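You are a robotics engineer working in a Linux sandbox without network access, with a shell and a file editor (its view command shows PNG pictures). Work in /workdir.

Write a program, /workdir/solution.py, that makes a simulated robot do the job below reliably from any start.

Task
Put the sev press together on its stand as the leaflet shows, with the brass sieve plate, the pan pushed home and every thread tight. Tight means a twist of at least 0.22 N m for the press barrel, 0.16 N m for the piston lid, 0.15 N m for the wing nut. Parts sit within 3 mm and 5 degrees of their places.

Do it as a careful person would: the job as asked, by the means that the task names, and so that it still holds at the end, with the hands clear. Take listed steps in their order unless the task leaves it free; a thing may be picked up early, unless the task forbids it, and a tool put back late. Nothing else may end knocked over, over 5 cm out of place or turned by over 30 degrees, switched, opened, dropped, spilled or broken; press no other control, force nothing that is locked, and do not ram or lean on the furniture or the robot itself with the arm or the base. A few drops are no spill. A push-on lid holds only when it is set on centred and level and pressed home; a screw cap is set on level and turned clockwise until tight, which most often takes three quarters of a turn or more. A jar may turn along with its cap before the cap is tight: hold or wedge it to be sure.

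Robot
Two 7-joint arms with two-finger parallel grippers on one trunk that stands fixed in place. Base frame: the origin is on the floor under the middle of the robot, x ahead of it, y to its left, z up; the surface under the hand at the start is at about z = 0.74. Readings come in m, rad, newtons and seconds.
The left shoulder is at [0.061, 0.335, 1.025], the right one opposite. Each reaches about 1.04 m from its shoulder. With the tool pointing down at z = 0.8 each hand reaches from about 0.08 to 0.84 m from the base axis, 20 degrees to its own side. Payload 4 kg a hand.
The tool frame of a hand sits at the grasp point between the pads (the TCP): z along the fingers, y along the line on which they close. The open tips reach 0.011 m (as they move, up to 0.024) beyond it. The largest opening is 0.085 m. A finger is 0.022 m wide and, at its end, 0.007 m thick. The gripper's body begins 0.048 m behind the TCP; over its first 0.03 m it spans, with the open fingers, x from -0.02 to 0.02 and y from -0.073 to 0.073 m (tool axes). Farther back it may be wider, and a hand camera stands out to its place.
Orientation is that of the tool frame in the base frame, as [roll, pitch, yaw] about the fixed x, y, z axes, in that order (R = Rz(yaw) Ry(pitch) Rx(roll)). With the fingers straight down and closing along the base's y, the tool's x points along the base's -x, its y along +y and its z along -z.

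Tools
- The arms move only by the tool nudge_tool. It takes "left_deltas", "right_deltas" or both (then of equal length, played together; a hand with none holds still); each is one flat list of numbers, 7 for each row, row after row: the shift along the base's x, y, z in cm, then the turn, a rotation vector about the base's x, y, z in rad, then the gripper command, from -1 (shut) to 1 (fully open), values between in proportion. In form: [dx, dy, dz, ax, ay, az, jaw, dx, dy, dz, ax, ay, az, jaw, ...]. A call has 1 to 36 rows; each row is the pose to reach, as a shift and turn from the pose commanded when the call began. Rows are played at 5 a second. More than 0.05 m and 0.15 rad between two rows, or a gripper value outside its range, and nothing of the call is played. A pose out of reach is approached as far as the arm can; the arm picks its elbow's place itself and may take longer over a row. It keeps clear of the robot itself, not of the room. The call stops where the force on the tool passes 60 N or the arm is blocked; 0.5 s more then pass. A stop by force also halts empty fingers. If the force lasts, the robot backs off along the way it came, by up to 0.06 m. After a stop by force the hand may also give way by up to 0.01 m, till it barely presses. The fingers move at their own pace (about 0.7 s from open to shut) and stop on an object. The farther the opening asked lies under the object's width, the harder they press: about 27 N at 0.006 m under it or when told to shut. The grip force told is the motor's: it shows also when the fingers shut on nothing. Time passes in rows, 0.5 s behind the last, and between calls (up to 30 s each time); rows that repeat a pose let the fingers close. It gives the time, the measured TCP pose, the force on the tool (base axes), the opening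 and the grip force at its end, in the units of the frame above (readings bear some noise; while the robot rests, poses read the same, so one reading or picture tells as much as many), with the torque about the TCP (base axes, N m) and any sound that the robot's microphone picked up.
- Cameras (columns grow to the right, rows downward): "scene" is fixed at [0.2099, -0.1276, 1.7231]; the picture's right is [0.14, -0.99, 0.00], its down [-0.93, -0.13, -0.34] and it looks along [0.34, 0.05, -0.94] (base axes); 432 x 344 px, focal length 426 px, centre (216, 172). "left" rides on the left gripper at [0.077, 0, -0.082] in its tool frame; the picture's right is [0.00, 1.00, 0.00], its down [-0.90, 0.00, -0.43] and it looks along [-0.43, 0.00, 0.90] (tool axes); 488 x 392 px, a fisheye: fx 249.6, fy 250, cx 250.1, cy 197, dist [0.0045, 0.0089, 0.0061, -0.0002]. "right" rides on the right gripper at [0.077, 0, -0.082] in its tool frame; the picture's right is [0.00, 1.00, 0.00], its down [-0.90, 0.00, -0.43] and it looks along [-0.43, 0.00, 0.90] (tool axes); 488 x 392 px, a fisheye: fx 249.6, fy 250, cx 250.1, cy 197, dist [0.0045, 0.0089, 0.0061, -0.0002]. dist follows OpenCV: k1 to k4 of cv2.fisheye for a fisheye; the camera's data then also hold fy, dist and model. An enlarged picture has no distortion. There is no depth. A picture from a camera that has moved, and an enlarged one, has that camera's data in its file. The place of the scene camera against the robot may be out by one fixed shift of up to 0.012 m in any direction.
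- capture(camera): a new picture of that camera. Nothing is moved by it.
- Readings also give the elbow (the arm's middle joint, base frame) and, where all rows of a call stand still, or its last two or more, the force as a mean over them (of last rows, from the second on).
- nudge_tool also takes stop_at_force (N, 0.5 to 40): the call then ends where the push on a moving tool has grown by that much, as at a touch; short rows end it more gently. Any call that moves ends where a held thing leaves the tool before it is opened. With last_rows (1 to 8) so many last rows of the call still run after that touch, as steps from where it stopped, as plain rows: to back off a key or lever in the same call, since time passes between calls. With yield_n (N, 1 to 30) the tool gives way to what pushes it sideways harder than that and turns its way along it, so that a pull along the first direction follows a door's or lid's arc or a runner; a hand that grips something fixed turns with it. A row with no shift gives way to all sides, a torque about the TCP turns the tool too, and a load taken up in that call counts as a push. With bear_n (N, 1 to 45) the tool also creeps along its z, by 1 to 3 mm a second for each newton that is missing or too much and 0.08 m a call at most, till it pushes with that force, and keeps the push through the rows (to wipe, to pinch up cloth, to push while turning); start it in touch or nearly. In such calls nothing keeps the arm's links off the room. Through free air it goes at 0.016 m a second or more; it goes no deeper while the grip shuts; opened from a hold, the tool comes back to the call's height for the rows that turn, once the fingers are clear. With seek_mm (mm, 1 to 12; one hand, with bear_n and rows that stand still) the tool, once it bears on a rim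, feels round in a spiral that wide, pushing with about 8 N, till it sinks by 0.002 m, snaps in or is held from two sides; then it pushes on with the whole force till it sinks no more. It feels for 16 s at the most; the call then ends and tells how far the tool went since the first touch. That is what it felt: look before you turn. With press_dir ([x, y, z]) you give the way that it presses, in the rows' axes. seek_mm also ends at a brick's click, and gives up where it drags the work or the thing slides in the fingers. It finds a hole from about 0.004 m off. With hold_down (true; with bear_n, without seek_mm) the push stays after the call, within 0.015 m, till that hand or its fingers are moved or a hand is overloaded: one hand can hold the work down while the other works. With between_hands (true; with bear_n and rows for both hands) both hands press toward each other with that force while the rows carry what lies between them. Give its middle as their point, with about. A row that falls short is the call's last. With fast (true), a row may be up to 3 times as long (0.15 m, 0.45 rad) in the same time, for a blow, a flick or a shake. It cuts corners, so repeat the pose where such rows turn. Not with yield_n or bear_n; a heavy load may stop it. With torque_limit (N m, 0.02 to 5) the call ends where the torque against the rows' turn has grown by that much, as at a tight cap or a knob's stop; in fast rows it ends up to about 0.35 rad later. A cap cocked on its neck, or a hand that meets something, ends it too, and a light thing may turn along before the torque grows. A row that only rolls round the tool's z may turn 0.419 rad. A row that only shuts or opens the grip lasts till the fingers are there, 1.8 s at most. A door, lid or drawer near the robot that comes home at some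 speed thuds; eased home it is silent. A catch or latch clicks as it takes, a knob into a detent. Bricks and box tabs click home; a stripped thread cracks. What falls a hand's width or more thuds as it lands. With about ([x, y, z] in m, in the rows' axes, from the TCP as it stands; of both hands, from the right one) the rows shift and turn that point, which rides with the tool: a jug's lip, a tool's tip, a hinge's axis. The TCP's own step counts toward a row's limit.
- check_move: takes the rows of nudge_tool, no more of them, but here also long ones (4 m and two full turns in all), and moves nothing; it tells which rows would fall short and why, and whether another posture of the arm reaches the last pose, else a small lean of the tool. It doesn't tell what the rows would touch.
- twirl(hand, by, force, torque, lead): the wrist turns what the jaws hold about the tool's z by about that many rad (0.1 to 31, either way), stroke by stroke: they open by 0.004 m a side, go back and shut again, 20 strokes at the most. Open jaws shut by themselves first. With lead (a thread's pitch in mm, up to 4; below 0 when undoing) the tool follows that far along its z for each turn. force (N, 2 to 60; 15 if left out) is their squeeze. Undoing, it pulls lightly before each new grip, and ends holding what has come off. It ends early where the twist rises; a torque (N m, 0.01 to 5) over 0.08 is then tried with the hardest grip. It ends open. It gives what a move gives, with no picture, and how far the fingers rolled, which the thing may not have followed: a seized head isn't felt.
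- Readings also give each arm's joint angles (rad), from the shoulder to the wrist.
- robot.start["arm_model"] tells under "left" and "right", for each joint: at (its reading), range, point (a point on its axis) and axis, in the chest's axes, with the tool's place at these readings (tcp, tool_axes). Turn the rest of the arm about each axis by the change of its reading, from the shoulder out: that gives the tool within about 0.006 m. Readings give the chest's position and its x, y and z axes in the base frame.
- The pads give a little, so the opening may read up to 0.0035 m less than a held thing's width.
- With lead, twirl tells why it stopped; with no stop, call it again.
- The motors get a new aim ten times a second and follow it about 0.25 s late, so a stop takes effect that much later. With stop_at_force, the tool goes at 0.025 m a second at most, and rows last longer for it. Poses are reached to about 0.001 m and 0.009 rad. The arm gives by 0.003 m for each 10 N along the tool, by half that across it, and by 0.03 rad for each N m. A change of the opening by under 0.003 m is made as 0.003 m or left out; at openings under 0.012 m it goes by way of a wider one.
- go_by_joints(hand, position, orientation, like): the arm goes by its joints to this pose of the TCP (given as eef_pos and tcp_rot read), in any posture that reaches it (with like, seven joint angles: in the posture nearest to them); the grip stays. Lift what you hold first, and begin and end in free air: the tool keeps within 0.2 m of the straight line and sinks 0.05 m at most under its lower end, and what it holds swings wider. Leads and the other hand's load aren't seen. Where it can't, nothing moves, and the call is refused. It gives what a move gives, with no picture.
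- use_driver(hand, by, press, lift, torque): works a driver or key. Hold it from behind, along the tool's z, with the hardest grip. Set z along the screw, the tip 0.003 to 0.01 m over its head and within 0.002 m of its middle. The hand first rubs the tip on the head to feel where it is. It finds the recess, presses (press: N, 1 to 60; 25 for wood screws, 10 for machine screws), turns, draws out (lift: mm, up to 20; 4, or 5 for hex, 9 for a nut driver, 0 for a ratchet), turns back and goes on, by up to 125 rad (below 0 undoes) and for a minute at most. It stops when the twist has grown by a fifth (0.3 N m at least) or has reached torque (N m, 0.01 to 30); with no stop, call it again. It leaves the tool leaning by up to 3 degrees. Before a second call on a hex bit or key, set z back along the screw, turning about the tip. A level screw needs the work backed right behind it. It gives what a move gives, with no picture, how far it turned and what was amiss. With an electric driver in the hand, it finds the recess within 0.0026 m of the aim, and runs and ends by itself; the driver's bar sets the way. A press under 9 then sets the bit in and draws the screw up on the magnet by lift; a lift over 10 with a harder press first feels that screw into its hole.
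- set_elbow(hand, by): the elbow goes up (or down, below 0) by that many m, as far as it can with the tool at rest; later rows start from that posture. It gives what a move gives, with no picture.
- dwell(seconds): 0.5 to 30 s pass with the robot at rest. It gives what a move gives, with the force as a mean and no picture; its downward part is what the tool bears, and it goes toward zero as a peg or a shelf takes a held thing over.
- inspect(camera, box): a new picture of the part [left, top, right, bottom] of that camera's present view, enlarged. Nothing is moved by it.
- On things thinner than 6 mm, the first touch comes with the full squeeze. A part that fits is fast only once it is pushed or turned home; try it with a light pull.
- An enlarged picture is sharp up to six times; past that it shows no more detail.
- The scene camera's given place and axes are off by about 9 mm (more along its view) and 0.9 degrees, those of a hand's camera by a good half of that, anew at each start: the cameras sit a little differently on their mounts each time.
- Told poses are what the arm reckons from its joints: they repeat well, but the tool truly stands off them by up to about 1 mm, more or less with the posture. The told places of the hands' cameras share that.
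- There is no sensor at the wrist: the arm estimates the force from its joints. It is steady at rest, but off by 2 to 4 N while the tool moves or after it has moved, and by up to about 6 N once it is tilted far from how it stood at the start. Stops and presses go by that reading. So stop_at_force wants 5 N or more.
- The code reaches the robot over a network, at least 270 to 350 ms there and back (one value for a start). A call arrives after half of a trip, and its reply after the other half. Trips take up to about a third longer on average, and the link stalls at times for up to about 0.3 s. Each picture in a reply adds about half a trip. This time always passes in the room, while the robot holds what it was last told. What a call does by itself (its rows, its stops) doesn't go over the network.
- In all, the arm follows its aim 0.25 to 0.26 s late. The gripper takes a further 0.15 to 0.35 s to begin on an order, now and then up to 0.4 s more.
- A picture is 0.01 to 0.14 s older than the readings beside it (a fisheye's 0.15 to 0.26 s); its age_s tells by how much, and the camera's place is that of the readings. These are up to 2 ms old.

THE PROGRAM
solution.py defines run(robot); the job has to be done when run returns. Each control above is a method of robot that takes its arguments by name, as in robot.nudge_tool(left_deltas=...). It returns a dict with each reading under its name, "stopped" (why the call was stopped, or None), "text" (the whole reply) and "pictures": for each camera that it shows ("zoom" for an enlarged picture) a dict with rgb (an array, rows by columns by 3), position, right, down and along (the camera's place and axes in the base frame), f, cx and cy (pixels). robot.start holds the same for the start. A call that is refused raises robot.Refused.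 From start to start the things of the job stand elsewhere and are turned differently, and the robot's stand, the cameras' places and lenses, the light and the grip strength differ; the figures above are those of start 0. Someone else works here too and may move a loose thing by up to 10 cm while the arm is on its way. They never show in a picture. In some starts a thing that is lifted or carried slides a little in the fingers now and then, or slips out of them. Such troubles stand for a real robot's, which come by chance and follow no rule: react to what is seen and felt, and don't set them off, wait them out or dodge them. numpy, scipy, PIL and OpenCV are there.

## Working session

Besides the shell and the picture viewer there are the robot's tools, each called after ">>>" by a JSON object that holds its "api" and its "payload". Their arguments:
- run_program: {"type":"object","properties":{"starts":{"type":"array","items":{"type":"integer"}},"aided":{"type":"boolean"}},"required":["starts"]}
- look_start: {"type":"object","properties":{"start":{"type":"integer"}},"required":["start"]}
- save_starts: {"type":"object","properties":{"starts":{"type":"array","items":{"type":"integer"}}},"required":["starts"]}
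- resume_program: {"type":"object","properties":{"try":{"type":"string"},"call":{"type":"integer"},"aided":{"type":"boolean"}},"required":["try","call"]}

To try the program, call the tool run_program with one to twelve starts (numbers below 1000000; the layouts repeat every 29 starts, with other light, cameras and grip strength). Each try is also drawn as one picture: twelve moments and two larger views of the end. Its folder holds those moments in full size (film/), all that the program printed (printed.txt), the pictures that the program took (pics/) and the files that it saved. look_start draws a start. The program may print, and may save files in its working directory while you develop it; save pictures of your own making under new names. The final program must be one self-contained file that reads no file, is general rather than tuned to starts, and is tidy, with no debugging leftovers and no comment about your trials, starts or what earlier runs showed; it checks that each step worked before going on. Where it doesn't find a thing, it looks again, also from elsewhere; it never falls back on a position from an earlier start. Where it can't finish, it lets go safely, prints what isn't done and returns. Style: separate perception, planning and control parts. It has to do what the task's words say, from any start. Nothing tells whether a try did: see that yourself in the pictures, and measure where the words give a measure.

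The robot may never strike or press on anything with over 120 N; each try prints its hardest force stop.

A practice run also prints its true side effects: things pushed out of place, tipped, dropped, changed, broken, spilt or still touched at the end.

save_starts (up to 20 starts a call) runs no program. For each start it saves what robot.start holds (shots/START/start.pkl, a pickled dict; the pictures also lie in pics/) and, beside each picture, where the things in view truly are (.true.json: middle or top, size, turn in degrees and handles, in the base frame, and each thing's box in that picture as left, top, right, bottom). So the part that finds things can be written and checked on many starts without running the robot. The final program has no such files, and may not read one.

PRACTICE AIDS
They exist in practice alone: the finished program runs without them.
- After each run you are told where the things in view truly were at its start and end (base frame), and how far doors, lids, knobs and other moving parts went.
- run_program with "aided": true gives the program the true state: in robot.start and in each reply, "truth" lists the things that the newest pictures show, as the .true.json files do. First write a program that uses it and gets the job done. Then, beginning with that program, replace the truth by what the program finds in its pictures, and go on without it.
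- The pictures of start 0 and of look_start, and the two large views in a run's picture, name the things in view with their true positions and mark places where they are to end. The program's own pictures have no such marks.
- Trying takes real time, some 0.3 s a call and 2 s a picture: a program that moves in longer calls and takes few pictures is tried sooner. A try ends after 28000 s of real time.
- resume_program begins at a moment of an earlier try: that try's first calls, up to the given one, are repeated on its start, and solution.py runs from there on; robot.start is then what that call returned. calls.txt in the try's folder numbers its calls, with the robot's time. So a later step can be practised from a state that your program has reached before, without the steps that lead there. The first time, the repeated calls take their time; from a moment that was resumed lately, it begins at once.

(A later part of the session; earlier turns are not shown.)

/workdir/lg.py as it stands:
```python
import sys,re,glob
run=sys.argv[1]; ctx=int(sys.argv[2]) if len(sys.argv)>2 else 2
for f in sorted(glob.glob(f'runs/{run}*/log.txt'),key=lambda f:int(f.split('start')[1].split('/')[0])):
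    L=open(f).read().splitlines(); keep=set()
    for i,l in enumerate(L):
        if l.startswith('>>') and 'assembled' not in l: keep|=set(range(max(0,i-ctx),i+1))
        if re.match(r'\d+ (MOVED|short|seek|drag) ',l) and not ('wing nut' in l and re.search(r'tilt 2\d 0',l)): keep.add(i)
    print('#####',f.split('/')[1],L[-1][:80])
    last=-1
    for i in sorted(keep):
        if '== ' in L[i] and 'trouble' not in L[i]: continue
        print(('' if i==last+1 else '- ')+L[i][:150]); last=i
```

>>> {"api": "run_program", "payload": {"starts": [10,11,13,14,15,16,17,18], "aided": true}}

```text
start 10: the program ran to its end; ended at 1812 s after 628 calls; force stops 0; side effects: none; picture: runs/043_start10/film.png
truly, at the start (base frame, m): press stand middle [0.591, -0.114, 0.777], turned 89.0 degrees; catch pan middle [0.695, 0.174, 0.771], turned -91.0 degrees; lugged cup middle [0.557, 0.123, 0.762], turned 0.0 degrees; brass sieve plate middle [0.639, 0.06, 0.759], turned -91.0 degrees; crank middle [0.538, -0.45, 0.759], turned -27.0 degrees; press barrel middle [0.653, -0.257, 0.775], turned 178.0 degrees; piston lid middle [0.716, -0.426, 0.77], turned -8.0 degrees; wing nut middle [0.541, -0.325, 0.747], turned 75.0 degrees; cup and plate board middle [0.65, 0.12, 0.749], turned -91.0 degrees; barrel board middle [0.656, -0.33, 0.748], turned -90.0 degrees; steel slot plate middle [0.714, 0.058, 0.759], turned -91.0 degrees
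truly, at the end (base frame, m): press stand middle [0.65, -0.136, 0.777], turned 92.0 degrees; catch pan middle [0.632, -0.137, 0.769], turned 92.0 degrees; lugged cup middle [0.623, -0.136, 0.808], turned 91.0 degrees; crank middle [0.624, -0.106, 0.941], turned 87.0 degrees; press barrel middle [0.623, -0.136, 0.844], turned 65.0 degrees; piston lid middle [0.623, -0.136, 0.904], turned -91.0 degrees; wing nut middle [0.623, -0.136, 0.944], turned 39.0 degrees; barrel board middle [0.656, -0.33, 0.748], turned -90.0 degrees
Looking for the stand.
Trouble: the right arm was stopped: stopped in row 6 (right hand): the held thing left the tool; the commanded pose is now the measured one.
Putting the wing nut aside.
Trouble: the right arm was stopped: stopped in row 4 (right hand): the held thing left the tool; the commanded pose is now the measured one.
The press is assembled.

start 11: the program ran to its end; ended at 1791 s after 612 calls; force stops 0; side effects: none; picture: runs/043_start11/film.png
truly, at the start (base frame, m): press stand middle [0.655, -0.01, 0.777], turned -78.0 degrees; catch pan middle [0.706, 0.262, 0.771], turned -89.0 degrees; lugged cup middle [0.567, 0.249, 0.762], turned -175.0 degrees; brass sieve plate middle [0.655, 0.146, 0.759], turned -89.0 degrees; crank middle [0.582, -0.259, 0.769], turned 99.0 degrees; press barrel middle [0.652, -0.181, 0.775], turned -13.0 degrees; piston lid middle [0.738, -0.171, 0.779], turned 129.0 degrees; wing nut middle [0.556, -0.373, 0.747], turned 114.0 degrees; cup and plate board middle [0.664, 0.206, 0.749], turned -89.0 degrees; barrel board middle [0.657, -0.227, 0.748], turned -87.0 degrees; steel slot plate middle [0.73, 0.147, 0.759], turned -89.0 degrees
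truly, at the end (base frame, m): press stand middle [0.6, -0.041, 0.777], turned -80.0 degrees; catch pan middle [0.617, -0.038, 0.769], turned -80.0 degrees; lugged cup middle [0.627, -0.036, 0.808], turned 99.0 degrees; crank middle [0.63, -0.066, 0.941], turned -84.0 degrees; press barrel middle [0.627, -0.036, 0.844], turned 28.0 degrees; piston lid middle [0.627, -0.036, 0.904], turned -84.0 degrees; wing nut middle [0.627, -0.036, 0.944], turned -125.0 degrees; barrel board middle [0.657, -0.227, 0.748], turned -87.0 degrees; cup and plate board middle [0.664, 0.206, 0.749], turned -89.0 degrees
Looking for the stand.
Trouble: there is no clear way for the left arm.
Looking for the lid.
The press is assembled.

start 13: the program ran to its end; ended at 1903 s after 675 calls; force stops 0; side effects: none; picture: runs/043_start13/film.png
truly, at the start (base frame, m): press stand middle [0.625, 0.042, 0.777], turned -113.0 degrees; catch pan middle [0.679, 0.331, 0.771], turned -151.0 degrees; lugged cup middle [0.555, 0.331, 0.762], turned -34.0 degrees; brass sieve plate middle [0.605, 0.215, 0.759], turned -87.0 degrees; crank middle [0.572, -0.298, 0.759], turned -3.0 degrees; press barrel middle [0.651, -0.13, 0.787], turned -90.0 degrees; piston lid middle [0.674, -0.218, 0.779], turned -177.0 degrees; wing nut middle [0.473, -0.139, 0.747], turned 151.0 degrees; cup and plate board middle [0.612, 0.276, 0.749], turned -87.0 degrees; barrel board middle [0.606, -0.18, 0.748], turned -90.0 degrees; steel slot plate middle [0.68, 0.219, 0.759], turned -87.0 degrees
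truly, at the end (base frame, m): press stand middle [0.61, 0.04, 0.777], turned -114.0 degrees; catch pan middle [0.626, 0.033, 0.769], turned -114.0 degrees; lugged cup middle [0.635, 0.028, 0.808], turned -114.0 degrees; crank middle [0.644, -0.001, 0.941], turned -73.0 degrees; press barrel middle [0.635, 0.028, 0.844], turned -84.0 degrees; piston lid middle [0.635, 0.028, 0.904], turned 18.0 degrees; wing nut middle [0.635, 0.028, 0.944], turned -179.0 degrees; cup and plate board middle [0.612, 0.276, 0.749], turned -87.0 degrees; barrel board middle [0.606, -0.18, 0.748], turned -90.0 degrees; steel slot plate middle [0.68, 0.219, 0.759], turned -87.0 degrees
Trouble: the right arm was stopped: stopped in row 4 (right hand): the held thing left the tool; the commanded pose is now the measured one.
Trouble: the right arm was stopped: stopped in row 11 (right hand): the held thing left the tool; the commanded pose is now the measured one.
Looking for the crank.
Putting the wing nut aside.
Trouble: the left arm was stopped: stopped in row 14 (left hand): the held thing left the tool; the commanded pose is now the measured one.
Looking for the wing nut.
Trouble: the left arm was stopped: stopped in row 15 (left hand): the held thing left the tool; the commanded pose is now the measured one.
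Looking for the wing nut.
The press is assembled.

start 14: the program ran to its end; ended at 1671 s after 577 calls; force stops 0; side effects: none; picture: runs/043_start14/film.png
truly, at the start (base frame, m): press stand middle [0.675, -0.006, 0.777], turned 120.0 degrees; catch pan middle [0.659, 0.275, 0.771], turned -90.0 degrees; lugged cup middle [0.511, 0.264, 0.762], turned 175.0 degrees; brass sieve plate middle [0.606, 0.16, 0.759], turned -90.0 degrees; crank middle [0.525, -0.239, 0.769], turned -179.0 degrees; press barrel middle [0.642, -0.154, 0.775], turned -78.0 degrees; piston lid middle [0.697, -0.236, 0.779], turned 161.0 degrees; wing nut middle [0.581, -0.345, 0.748], turned 129.0 degrees; cup and plate board middle [0.616, 0.22, 0.749], turned -90.0 degrees; steel slot plate middle [0.681, 0.16, 0.759], turned -90.0 degrees; barrel board middle [0.606, -0.23, 0.748], turned -90.0 degrees; press leaflet middle [0.897, -0.056, 0.873], turned -89.0 degrees
truly, at the end (base frame, m): press stand middle [0.661, -0.005, 0.777], turned 119.0 degrees; catch pan middle [0.646, -0.013, 0.769], turned 119.0 degrees; lugged cup middle [0.637, -0.018, 0.808], turned 118.0 degrees; crank middle [0.63, 0.012, 0.941], turned 102.0 degrees; press barrel middle [0.637, -0.018, 0.844], turned -39.0 degrees; piston lid middle [0.637, -0.018, 0.904], turned 104.0 degrees; wing nut middle [0.637, -0.018, 0.944], turned -113.0 degrees; barrel board middle [0.606, -0.23, 0.748], turned -90.0 degrees; cup and plate board middle [0.616, 0.22, 0.749], turned -90.0 degrees
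Putting the wing nut aside.
The press is assembled.

start 15: the program ran to its end; ended at 1717 s after 628 calls; force stops 0; side effects: none; picture: runs/043_start15/film.png
truly, at the start (base frame, m): press stand middle [0.579, 0.054, 0.777], turned -91.0 degrees; catch pan middle [0.657, 0.316, 0.771], turned -94.0 degrees; lugged cup middle [0.517, 0.206, 0.762], turned -102.0 degrees; brass sieve plate middle [0.596, 0.205, 0.759], turned -94.0 degrees; crank middle [0.567, -0.191, 0.769], turned 167.0 degrees; press barrel middle [0.59, -0.089, 0.775], turned 43.0 degrees; piston lid middle [0.654, -0.199, 0.779], turned -13.0 degrees; wing nut middle [0.507, -0.264, 0.757], turned -43.0 degrees; barrel board middle [0.606, -0.18, 0.748], turned -90.0 degrees; cup and plate board middle [0.611, 0.264, 0.749], turned -94.0 degrees; steel slot plate middle [0.671, 0.199, 0.759], turned -94.0 degrees
truly, at the end (base frame, m): press stand middle [0.579, 0.054, 0.777], turned -92.0 degrees; catch pan middle [0.597, 0.055, 0.769], turned -92.0 degrees; lugged cup middle [0.606, 0.055, 0.808], turned -92.0 degrees; crank middle [0.609, 0.085, 0.941], turned 85.0 degrees; press barrel middle [0.606, 0.055, 0.844], turned -100.0 degrees; piston lid middle [0.606, 0.055, 0.904], turned -94.0 degrees; wing nut middle [0.606, 0.055, 0.944], turned 77.0 degrees; cup and plate board middle [0.611, 0.264, 0.749], turned -94.0 degrees; barrel board middle [0.605, -0.178, 0.748], turned -90.0 degrees; steel slot plate middle [0.671, 0.199, 0.759], turned -94.0 degrees
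Trouble: the right arm was stopped: stopped in row 6 (right hand): the held thing left the tool; the commanded pose is now the measured one.
Looking for the wing nut.
Putting the wing nut aside.
The press is assembled.

start 16: the program ran to its end; ended at 1764 s after 602 calls; force stops 0; side effects: none; picture: runs/043_start16/film.png
truly, at the start (base frame, m): press stand middle [0.639, 0.008, 0.777], turned -92.0 degrees; catch pan middle [0.709, 0.275, 0.771], turned -90.0 degrees; lugged cup middle [0.598, 0.26, 0.762], turned -90.0 degrees; brass sieve plate middle [0.656, 0.16, 0.759], turned -90.0 degrees; crank middle [0.518, -0.282, 0.765], turned -27.0 degrees; press barrel middle [0.782, -0.073, 0.765], turned -129.0 degrees; piston lid middle [0.729, -0.285, 0.779], turned 165.0 degrees; wing nut middle [0.611, -0.283, 0.757], turned -73.0 degrees; barrel board middle [0.647, -0.234, 0.748], turned -94.0 degrees; cup and plate board middle [0.666, 0.22, 0.749], turned -90.0 degrees; steel slot plate middle [0.731, 0.16, 0.759], turned -90.0 degrees
truly, at the end (base frame, m): press stand middle [0.617, 0.007, 0.777], turned -92.0 degrees; catch pan middle [0.635, 0.006, 0.769], turned -92.0 degrees; lugged cup middle [0.645, 0.006, 0.808], turned -93.0 degrees; crank middle [0.654, -0.023, 0.941], turned -73.0 degrees; press barrel middle [0.645, 0.006, 0.844], turned -110.0 degrees; piston lid middle [0.645, 0.006, 0.904], turned -72.0 degrees; wing nut middle [0.645, 0.006, 0.944], turned -62.0 degrees; barrel board middle [0.647, -0.234, 0.748], turned -94.0 degrees; cup and plate board middle [0.666, 0.22, 0.749], turned -90.0 degrees
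The press is assembled.

start 17: the program crashed; ended at 181 s after 71 calls; force stops 0; side effects: none; picture: runs/043_start17/film.png
truly, at the start (base frame, m): press stand middle [0.703, 0.045, 0.777], turned 100.0 degrees; catch pan middle [0.797, 0.322, 0.771], turned -88.0 degrees; lugged cup middle [0.661, 0.305, 0.762], turned -11.0 degrees; brass sieve plate middle [0.748, 0.205, 0.759], turned -88.0 degrees; crank middle [0.676, -0.298, 0.759], turned 158.0 degrees; press barrel middle [0.847, -0.158, 0.775], turned -101.0 degrees; piston lid middle [0.782, -0.28, 0.769], turned 93.0 degrees; wing nut middle [0.708, -0.205, 0.757], turned 171.0 degrees; barrel board middle [0.756, -0.18, 0.748], turned -90.0 degrees
truly, at the end (base frame, m): press stand middle [0.703, 0.045, 0.777], turned 100.0 degrees; catch pan middle [0.797, 0.322, 0.771], turned -88.0 degrees; lugged cup middle [0.661, 0.305, 0.762], turned -11.0 degrees; brass sieve plate middle [0.748, 0.205, 0.759], turned -88.0 degrees; crank middle [0.676, -0.298, 0.759], turned 158.0 degrees; press barrel middle [0.847, -0.158, 0.775], turned -101.0 degrees; piston lid middle [0.782, -0.28, 0.769], turned 93.0 degrees; wing nut middle [0.708, -0.205, 0.757], turned 171.0 degrees; cup and plate board middle [0.756, 0.265, 0.749], turned -88.0 degrees; steel slot plate middle [0.823, 0.208, 0.759], turned -88.0 degrees
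Traceback (most recent call last):
  File "solution.py", line 2460, in run
    job=fresh(robot); job.work(); save(job,'end')
                      ~~~~~~~~^^
  File "solution.py", line 2377, in work
    if self.stand.pose is not None or self.attempt(self.take_stock, tries=2):
                                      ~~~~~~~~~~~~^^^^^^^^^^^^^^^^^^^^^^^^^^
  File "solution.py", line 2347, in attempt
    step(*arguments)
    ~~~~^^^^^^^^^^^^
  File "solution.py", line 1808, in take_stock
    self.find(thing)
    ~~~~~~~~~^^^^^^^
  File "solution.py", line 1862, in find
    best = max(best, self.examine(thing, apply(guess, thing.shape.centre)), key=lambda fit: fit[0])
                     ~~~~~~~~~~~~^^^^^^^^^^^^^^^^^^^^^^^^^^^^^^^^^^^^^^^^^
  File "solution.py", line 1833, in examine
    dbg('examine', thing.name, score, pose, expected, views=views, items=[(thing.shape, pose)] + others)
    ~~~^^^^^^^^^^^^^^^^^^^^^^^^^^^^^^^^^^^^^^^^^^^^^^^^^^^^^^^^^^^^^^^^^^^^^^^^^^^^^^^^^^^^^^^^^^^^^^^^^
  File "solution.py", line 2455, in dbg
    for k,v in enumerate(views): draw(v,list(items),f'v{spy.n}_{a[0].replace(" ","")}{k}')
                                 ~~~~^^^^^^^^^^^^^^^^^^^^^^^^^^^^^^^^^^^^^^^^^^^^^^^^^^^^^
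  File "solution.py", line 2434, in draw
    e=shape.seen_from(apply(inverse(pose),view.eye))
                            ~~~~~~~^^^^^^
  File "solution.py", line 57, in inverse
    return pose_of(pose[:3, :3].T, -pose[:3, :3].T @ pose[:3, 3])
                   ~~~~^^^^^^^^
TypeError: 'NoneType' object is not subscriptable

start 18: the program ran to its end; ended at 1687 s after 579 calls; force stops 0; side effects: none; picture: runs/043_start18/film.png
truly, at the start (base frame, m): press stand middle [0.65, -0.065, 0.777], turned -22.0 degrees; catch pan middle [0.661, 0.228, 0.771], turned -90.0 degrees; lugged cup middle [0.533, 0.2, 0.762], turned 18.0 degrees; brass sieve plate middle [0.607, 0.114, 0.759], turned -90.0 degrees; crank middle [0.5, -0.236, 0.768], turned -17.0 degrees; press barrel middle [0.65, -0.303, 0.775], turned -170.0 degrees; piston lid middle [0.671, -0.375, 0.779], turned 23.0 degrees; wing nut middle [0.58, -0.424, 0.747], turned 144.0 degrees; cup and plate board middle [0.617, 0.174, 0.749], turned -90.0 degrees; steel slot plate middle [0.682, 0.113, 0.759], turned -90.0 degrees; barrel board middle [0.606, -0.28, 0.748], turned -90.0 degrees; press leaflet middle [0.888, -0.03, 0.873], turned -91.0 degrees
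truly, at the end (base frame, m): press stand middle [0.634, -0.068, 0.777], turned -22.0 degrees; catch pan middle [0.64, -0.051, 0.769], turned -22.0 degrees; lugged cup middle [0.643, -0.042, 0.808], turned -23.0 degrees; crank middle [0.665, -0.063, 0.941], turned -44.0 degrees; press barrel middle [0.643, -0.042, 0.844], turned -131.0 degrees; piston lid middle [0.643, -0.042, 0.904], turned 138.0 degrees; wing nut middle [0.643, -0.042, 0.944], turned -132.0 degrees; barrel board middle [0.606, -0.28, 0.748], turned -90.0 degrees; cup and plate board middle [0.617, 0.174, 0.749], turned -90.0 degrees
Looking for the lid.
The press is assembled.
```

```bash
cd /workdir && cut -c1-150 runs/043_start17/log.txt; python lg.py 043_start11 4 | cut -c1-170 | head -30; grep -h "drag\|MOVED press stand" runs/043_start1[01]/log.txt | cut -c1-150; grep -h "creep" runs/043_start1[134]/log.txt | cut -d' ' -f3- | tr '\n' ';' | cut -c1-1200
```

```text
55 examine pan 0.51 at[797 322 771] tilt0 yaw-178 err[0 0 0] T0,-88
59 examine cup 0.66 at[661 304 761] tilt0 yaw169 err[ 0 -1 -1] T0,-11
63 examine sieve plate 0.76 at[748 204 759] tilt0 yaw8 err[ 0 -1  0] T0,-88
67 examine slot plate 0.75 at[823 207 759] tilt0 yaw23 err[ 0 -1  0] T0,-88
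71 examine barrel 0.0mm
##### 043_start11 612 == end cpu 181 rss 353 clock 1790.4
- 60 MOVED press stand [-49. -27.   0.] yaw -78.00 -81.00 tilt 0 0
- 84 examine lid 0.48 at[ 738 -171  780] tilt90 yaw-144 err[0 0 1] T90,129
89 examine wing nut 0.53 at[ 556 -374  747] tilt90 yaw114 err[ 0 -1  0] T90,114
- 91 examine stand 86.9mm at[656 -21 777] tilt0 yaw85 err[56 20  0] T0,-80 d[  0.7 -10.9   0.9] 107.3deg
>> Looking for the stand.
- 141 MOVED catch pan [10.  2.  0.] yaw -80.00 -80.00 tilt 0 0
- 194 MOVED brass sieve plate [ -1.   0. -20.] yaw -105.00 -105.00 tilt 0 0
- 210 hover barrel 1.04 at[ 653 -181  775] tilt90 yaw116 err[1 0 0] T90,-13 d[ 0.7  0.3 -0.1] 0.1deg
212 MOVED piston lid [-15. -11.   0.] yaw 129.00 -144.00 tilt 90 90
212 grip 49.6mm 50.0mm [-2.2 -0.6  0.6]
213 MOVED piston lid [63. 35. -3.] yaw -144.00 24.00 tilt 90 78
>> Trouble: there is no clear way for the left arm.
- 214 MOVED piston lid [ 16.  47. -17.] yaw 24.00 -27.00 tilt 78 115
- 293 examine barrel 0.40 at[627 -37 844] tilt0 yaw-74 err[ 0 -1  0] T0,32 d[ 0.3 -1.3  0.1] 0.1deg
293 misfit barrel [1.4 0.1 0.1] 0.14
- 295 examine lid 84.3mm at[ 756 -166  752] tilt115 yaw-57 err[-46 -66  -7] T115,-27 d[ 17.5   5.  -26.5] 87.3deg
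>> Looking for the lid.
73 MOVED press stand [ 59. -22.   0.] yaw 89.00 92.00 tilt 0 0
60 MOVED press stand [-49. -27.   0.] yaw -78.00 -81.00 tilt 0 0
[  0.   -0.2 -30.6] 68.0mm;[ 0.3 -0.5 -0.4] 74.4mm;[-0.4 -0.4 -0.6] 74.4mm;[ 0.  -0.9 -0.5] 74.4mm;[ -0.2  -0.3 -30. ] 77.6mm;[ 0.5  0.4 -1. ] 73.6mm;[0.4 1.4 0.3] 73.6mm;[-0.1  0.5 -0.7] 73.6mm;[  0.2  -0.1 -29.5] 68.8mm;[ 0.1  0.5 -0.3] 74.4mm;[ 0.4  0.4 -0.8] 74.4mm;[-0.2 -0.1  0.8] 74.4mm;[ -0.4   0.1 -29.2] 78.4mm;[ 1.2  1.4 -1.1] 73.6mm;[ 1.7  0.9 -0.6] 73.6mm;[ 1.9  0.7 -0.1] 73.6mm;[  0.1   0.3 -29.9] 69.3mm;[-1.3 -0.1 -1.1] 73.7mm;[-1.1  0.3 -0.5] 73.9mm;[ 1.  -0.5  0.3] 73.9mm;[ -0.4  -0.4 -30. ] 77.7mm;[-0.1  0.7 -0.7] 73.1mm;[-0.5  0.2 -1. ] 73.1mm;[ 0.1 -0.3  0.6] 73.1mm;
```

```bash
cd /workdir; wc -l src/*; cat src/e_bench.py
```

```text
   268 src/a_geometry.py
   176 src/a_things.py
   509 src/b_view.py
   173 src/c_reach.py
   377 src/c_tasks.py
   168 src/d_arm.py
   222 src/e_bench.py
   493 src/f_job.py
  2386 total
AREA = ((0.3, -0.6), (0.92, 0.48))
UNSEEN = (Shape([box((330, 950), (-620, 520), (0, 85), PAPER)], 30.0), shift(z=TABLE))
CALIBRATION_VIEWS = ((0.24, 0.6, -2.2), (0.3, 0.1, -1.1), (0.23, 0.55, 0.0), (0.21, 0.1, 1.1),
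                     (0.24, 0.6, 2.2), (0.32, 0.7, 1.5))


class Bench:
    """The things on the table as they were last seen, and the arms that go round and look at them."""

    def __init__(self, robot):
        self.arms = [Arm(robot, side) for side in ("left", "right")]
        self.things = {thing.name: thing for thing in press_things()}
        self.stand = self.things["stand"]
        self.boards = [self.things["large board"], self.things["small board"]]
        self.active = self.arms[0]
        self.overviews = []
        self.seen = {}

    def bodies(self, *without):
        without += tuple(arm.held for arm in self.arms)
        return [thing.body for thing in self.things.values() if thing.pose is not None and thing not in without]

    def room(self, *without):
        floors = [thing for thing in self.things.values() if thing.fitted or thing in (self.stand, *self.boards)]
        return Surroundings(self.arms, [thing.body for thing in floors if thing not in without],
                            self.bodies(*without, *floors))

    def obstacles(self, arm):
        hands = [(hand_shape(WIDEST), other.rest) for other in self.arms if other is not arm]
        unseen = [UNSEEN] if any(thing.pose is None for thing in self.things.values()) else []
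        return self.bodies() + hands + unseen

    def way_to(self, arm, goal, margins=(0.02, 0.007)):
        """A clear path to a pose, direct or by way of the arm's rest, with the best margin; or None."""
        for margin, stops in itertools.product(margins, ([goal], [arm.rest, goal])):
            legs = []
            for start, end in itertools.pairwise([arm.pose, *stops]):
                if all(leg is not None for leg in legs):
                    legs.append(route(arm.kinematics, start, end, arm.load, self.obstacles(arm), margin))
            if legs[-1] is not None:
                return np.concatenate(legs)
        return None

    def go(self, arm, goal, opening=None, path=None):
        """Brings a hand to a pose by a clear way, the other hand to its rest first. Down among the
        things it goes gently, as one of them may have been moved."""
        if arm is not self.active:
            self.go(self.active, self.active.rest)
            self.active = arm
        if opening is not None and opening != arm.jaw:
            sweep = [(hand_shape(width), arm.pose) for width in np.linspace(arm.opening, opening, 4)]
            if clearance(sweep, self.obstacles(arm)) < 0.005:
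                self.go(arm, arm.rest)
            arm.set_jaw(opening)
        if np.allclose(goal, arm.pose, atol=0.001):
            return
        if path is None:
            path = self.way_to(arm, goal)
        if path is None:
            raise Trouble(f"there is no clear way for the {arm.side} arm")
        high = [k for k, pose in enumerate(path) if clearance(carried(arm.load, pose), [], floor=TABLE + 0.07) > 0]
        swift = max(high, default=-1) + 1
        arm.follow(path[:swift])
        arm.follow(path[swift:], stop_at_force=15)

    def look(self, point, radius, views=(), arms=None, distance=0.23, slant=0.5, roll=None, at=None):
        """An enlarged view of a point, from another side than the given views, unhidden if it can be."""
        options = []
        for arm in arms or self.arms:
            eyes = [view.eye for view in views]
            for cost, pose in viewpoints(arm.kinematics, arm.pose, point, distance, slant, eyes):
                cost += 0.5 * (arm is not self.active)
                if roll is not None:
                    cost += 2 * abs(arm.kinematics.roll(pose) - roll * arm.kinematics.outward)
                options.append((cost, arm, pose))
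        clear = []
        for cost, arm, pose in sorted(options, key=lambda option: option[0]):
            if len(clear) < 12 and clearance(arm.kinematics.limb(arm.load, pose), self.obstacles(arm)) > 0.022:
                hidden = hidden_share(apply(pose, MOUNT[:3, 3]), point, radius / 3, self.bodies(at)) if at else 0
                clear.append((cost + 2 * hidden, arm, pose))
        for margin, (_, arm, pose) in itertools.product((0.02, 0.007), sorted(clear, key=lambda option: option[0])):
            path = self.way_to(arm, pose, [margin])
            if path is not None:
                self.go(arm, pose, path=path)
                return arm.picture(point, radius)
        raise Trouble("there is no place to look from")

    def survey(self):
        """Takes pictures of the whole table from above."""
        self.overviews = []
        for arm in sorted(self.arms, key=lambda arm: arm is not self.active):
            outward = arm.kinematics.outward
            for x, y in ((0.56, 0.315 * outward - 0.045), (0.53, 0.02 * outward)):
                self.go(arm, shift(x, y, TABLE + 0.3) @ turn(-Z * outward * np.pi / 2) @ DOWN)
                self.overviews.append(arm.picture())

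    def calibrate(self, arm, middle):
        """Finds how the camera sits on the hand, from views of the stand and of the finger pads."""
        views = [self.look(middle, 0.105, arms=[arm], distance=distance, slant=slant, roll=roll)
                 for distance, slant, roll in CALIBRATION_VIEWS]
        pads = []
        for opening, radius in ((0.06, 0.05), (0.02, 0.035)):
            arm.set_jaw(opening)
            view = arm.picture(apply(arm.pose, 0.005 * Z), radius)
            view.blockers = []
            pads.append((view, Shape(pad_prisms(arm.opening), 1.5), view.tool))
        arm.set_jaw(WIDEST)
        return fit_camera(self.stand, views, middle, arm.camera, pads)

    def take_stock(self):
        """Calibrates the cameras and finds everything on the table."""
        for arm in self.arms:
            arm.unwind(arm.rest)
        leaflet = self.things["leaflet"]
        for _ in range(3):
            self.survey()
            leaflet.pose = find_leaflet(leaflet.shape, self.overviews)[1]
            guesses = sightings(self.stand, self.overviews, AREA)
            fits = [self.calibrate(arm, apply(guess, self.stand.shape.centre))
                    for guess in guesses[:1] for arm in self.arms[::-1]]
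            if fits and min(score for score, _ in fits) >= self.stand.match:
                break
        else:
            raise Trouble("the stand was not found")
        self.stand.pose = fits[-1][1]
        leaflet.pose = find_leaflet(leaflet.shape, self.overviews)[1]
        for board in self.boards:
            taken = [other.centre for other in self.boards if other.pose is not None]
            guesses = [apply(guess, board.shape.centre) for guess in sightings(board, self.overviews, AREA)]
            guesses = [guess for guess in guesses if all(np.linalg.norm(guess - centre) > 0.18 for centre in taken)]
            if not guesses:
                raise Trouble(f"the {board.name} was not found")
            pose = max((recognise(board, self.overviews, guess) for guess in guesses[:2]), key=lambda fit: fit[0])[1]
            board.pose = max(board.twins(pose), key=lambda twin: twin[0, 0])
        for thing in self.things.values():
            if thing.pose is None:
                self.find(thing)
        for board in self.boards:
            near = [view for thing, views in self.seen.items() for view in views
                    if np.linalg.norm(thing.centre - board.centre) < 0.2]
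            board.pose = polish(board, self.overviews + near, board.pose, self.bodies(board), (3, 2, 1.5))[1]
            board.pose[2, 3] = TABLE

    def is_under_ring(self, pose):
        return self.stand.pose is not None and np.linalg.norm((pose - self.stand.pose)[:2, 3]) < 0.035

    def examine(self, thing, middle, expected=None):
        """Looks at a place from two sides for a thing; gives (agreement, pose, views)."""
        others, views = self.bodies(thing), []
        for _ in range(2):
            views.append(self.look(middle, thing.shape.radius + 0.024, views, at=thing))
            score, pose = 0.0, None
            if expected is not None:
                score, pose = polish(thing, views, expected, others, (5, 3.5, 2.5, 1.5, 1.2))
            if middle[2] < TABLE + 0.06 and not (score > 0.8 * thing.match and self.is_under_ring(pose)):
                other = recognise(thing, views, middle, others)
                if pose is None or other[0] > score + 0.04 * (score > thing.match):
                    score, pose = other
            if score < 0.6 * thing.match:
                break
            middle = apply(pose, thing.shape.centre)
        dbg('examine', thing.name, score, pose, expected, views=views, items=[(thing.shape, pose)] + others)
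        return score, pose, views

    def confirm(self, thing):
        """Looks at a thing where it should be and notes its pose; tells whether it is there."""
        if thing.pose is None:
            return False
        score, pose, views = self.examine(thing, thing.centre, thing.pose)
        if score >= 0.8 * thing.match:
            self.accept(thing, pose, views)
        return score >= 0.8 * thing.match

    def locate(self, thing):
        """Makes sure of a thing's pose, searching the table if it is not where it was."""
        if not self.confirm(thing):
            print(f"Looking for the {thing.name}.")
            thing.pose, self.overviews = None, []
            self.find(thing)

    def find(self, thing):
        """Looks for a thing at the places where the overviews may show it, then in new overviews."""
        best = (0.0, None, None)
        for attempt in range(2):
            if attempt or not self.overviews:
                self.survey()
            taken = self.bodies(thing, self.stand, *self.boards)
            guesses = [guess for guess in sightings(thing, self.overviews, AREA, self.bodies(thing, *self.boards))
                       if not overlaps((thing.shape, guess), taken)]
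            for guess in guesses[:5]:
                best = max(best, self.examine(thing, apply(guess, thing.shape.centre)), key=lambda fit: fit[0])
                if best[0] >= thing.match:
                    break
            if best[0] >= 0.85 * thing.match:
                return self.accept(thing, *best[1:])
        raise Trouble(f"the {thing.name} was not found")

    def accept(self, thing, pose, views):
        if thing.name == "barrel":
            if abs(knurl_balance(pose, views)) < 0.7:
                views = views + [self.look(apply(pose, thing.shape.centre), 0.05, views, slant=0.9, at=thing)]
            if knurl_balance(pose, views) < 0:
                pose = pose @ turn(X * np.pi, thing.shape.centre)
        if not thing.lift:
            pose = turn(swing(pose[:3, 2], Z), apply(pose, thing.shape.centre)) @ pose
        thing.pose = settled(thing.shape, pose, [board.body for board in self.boards])
        self.seen[thing] = views

    def strays(self, view, near):
        """The loose things round one thing that a view does not show where they should be."""
        strays = []
        for thing in self.things.values():
            if thing.lift and not thing.fitted and thing is not near and thing.pose is not None:
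                others = self.bodies(thing)
                if np.linalg.norm(thing.centre - near.centre) < 0.2 and share_in_sight(thing.body, view, others) > 0.5:
                    score = agreement(*thing.body, [view], others, 1.5 * MM)
                    dbg('neighbour', thing.name, score / thing.match)
                    if score < 0.5 * thing.match:
                        strays.append(thing)
        return strays
```

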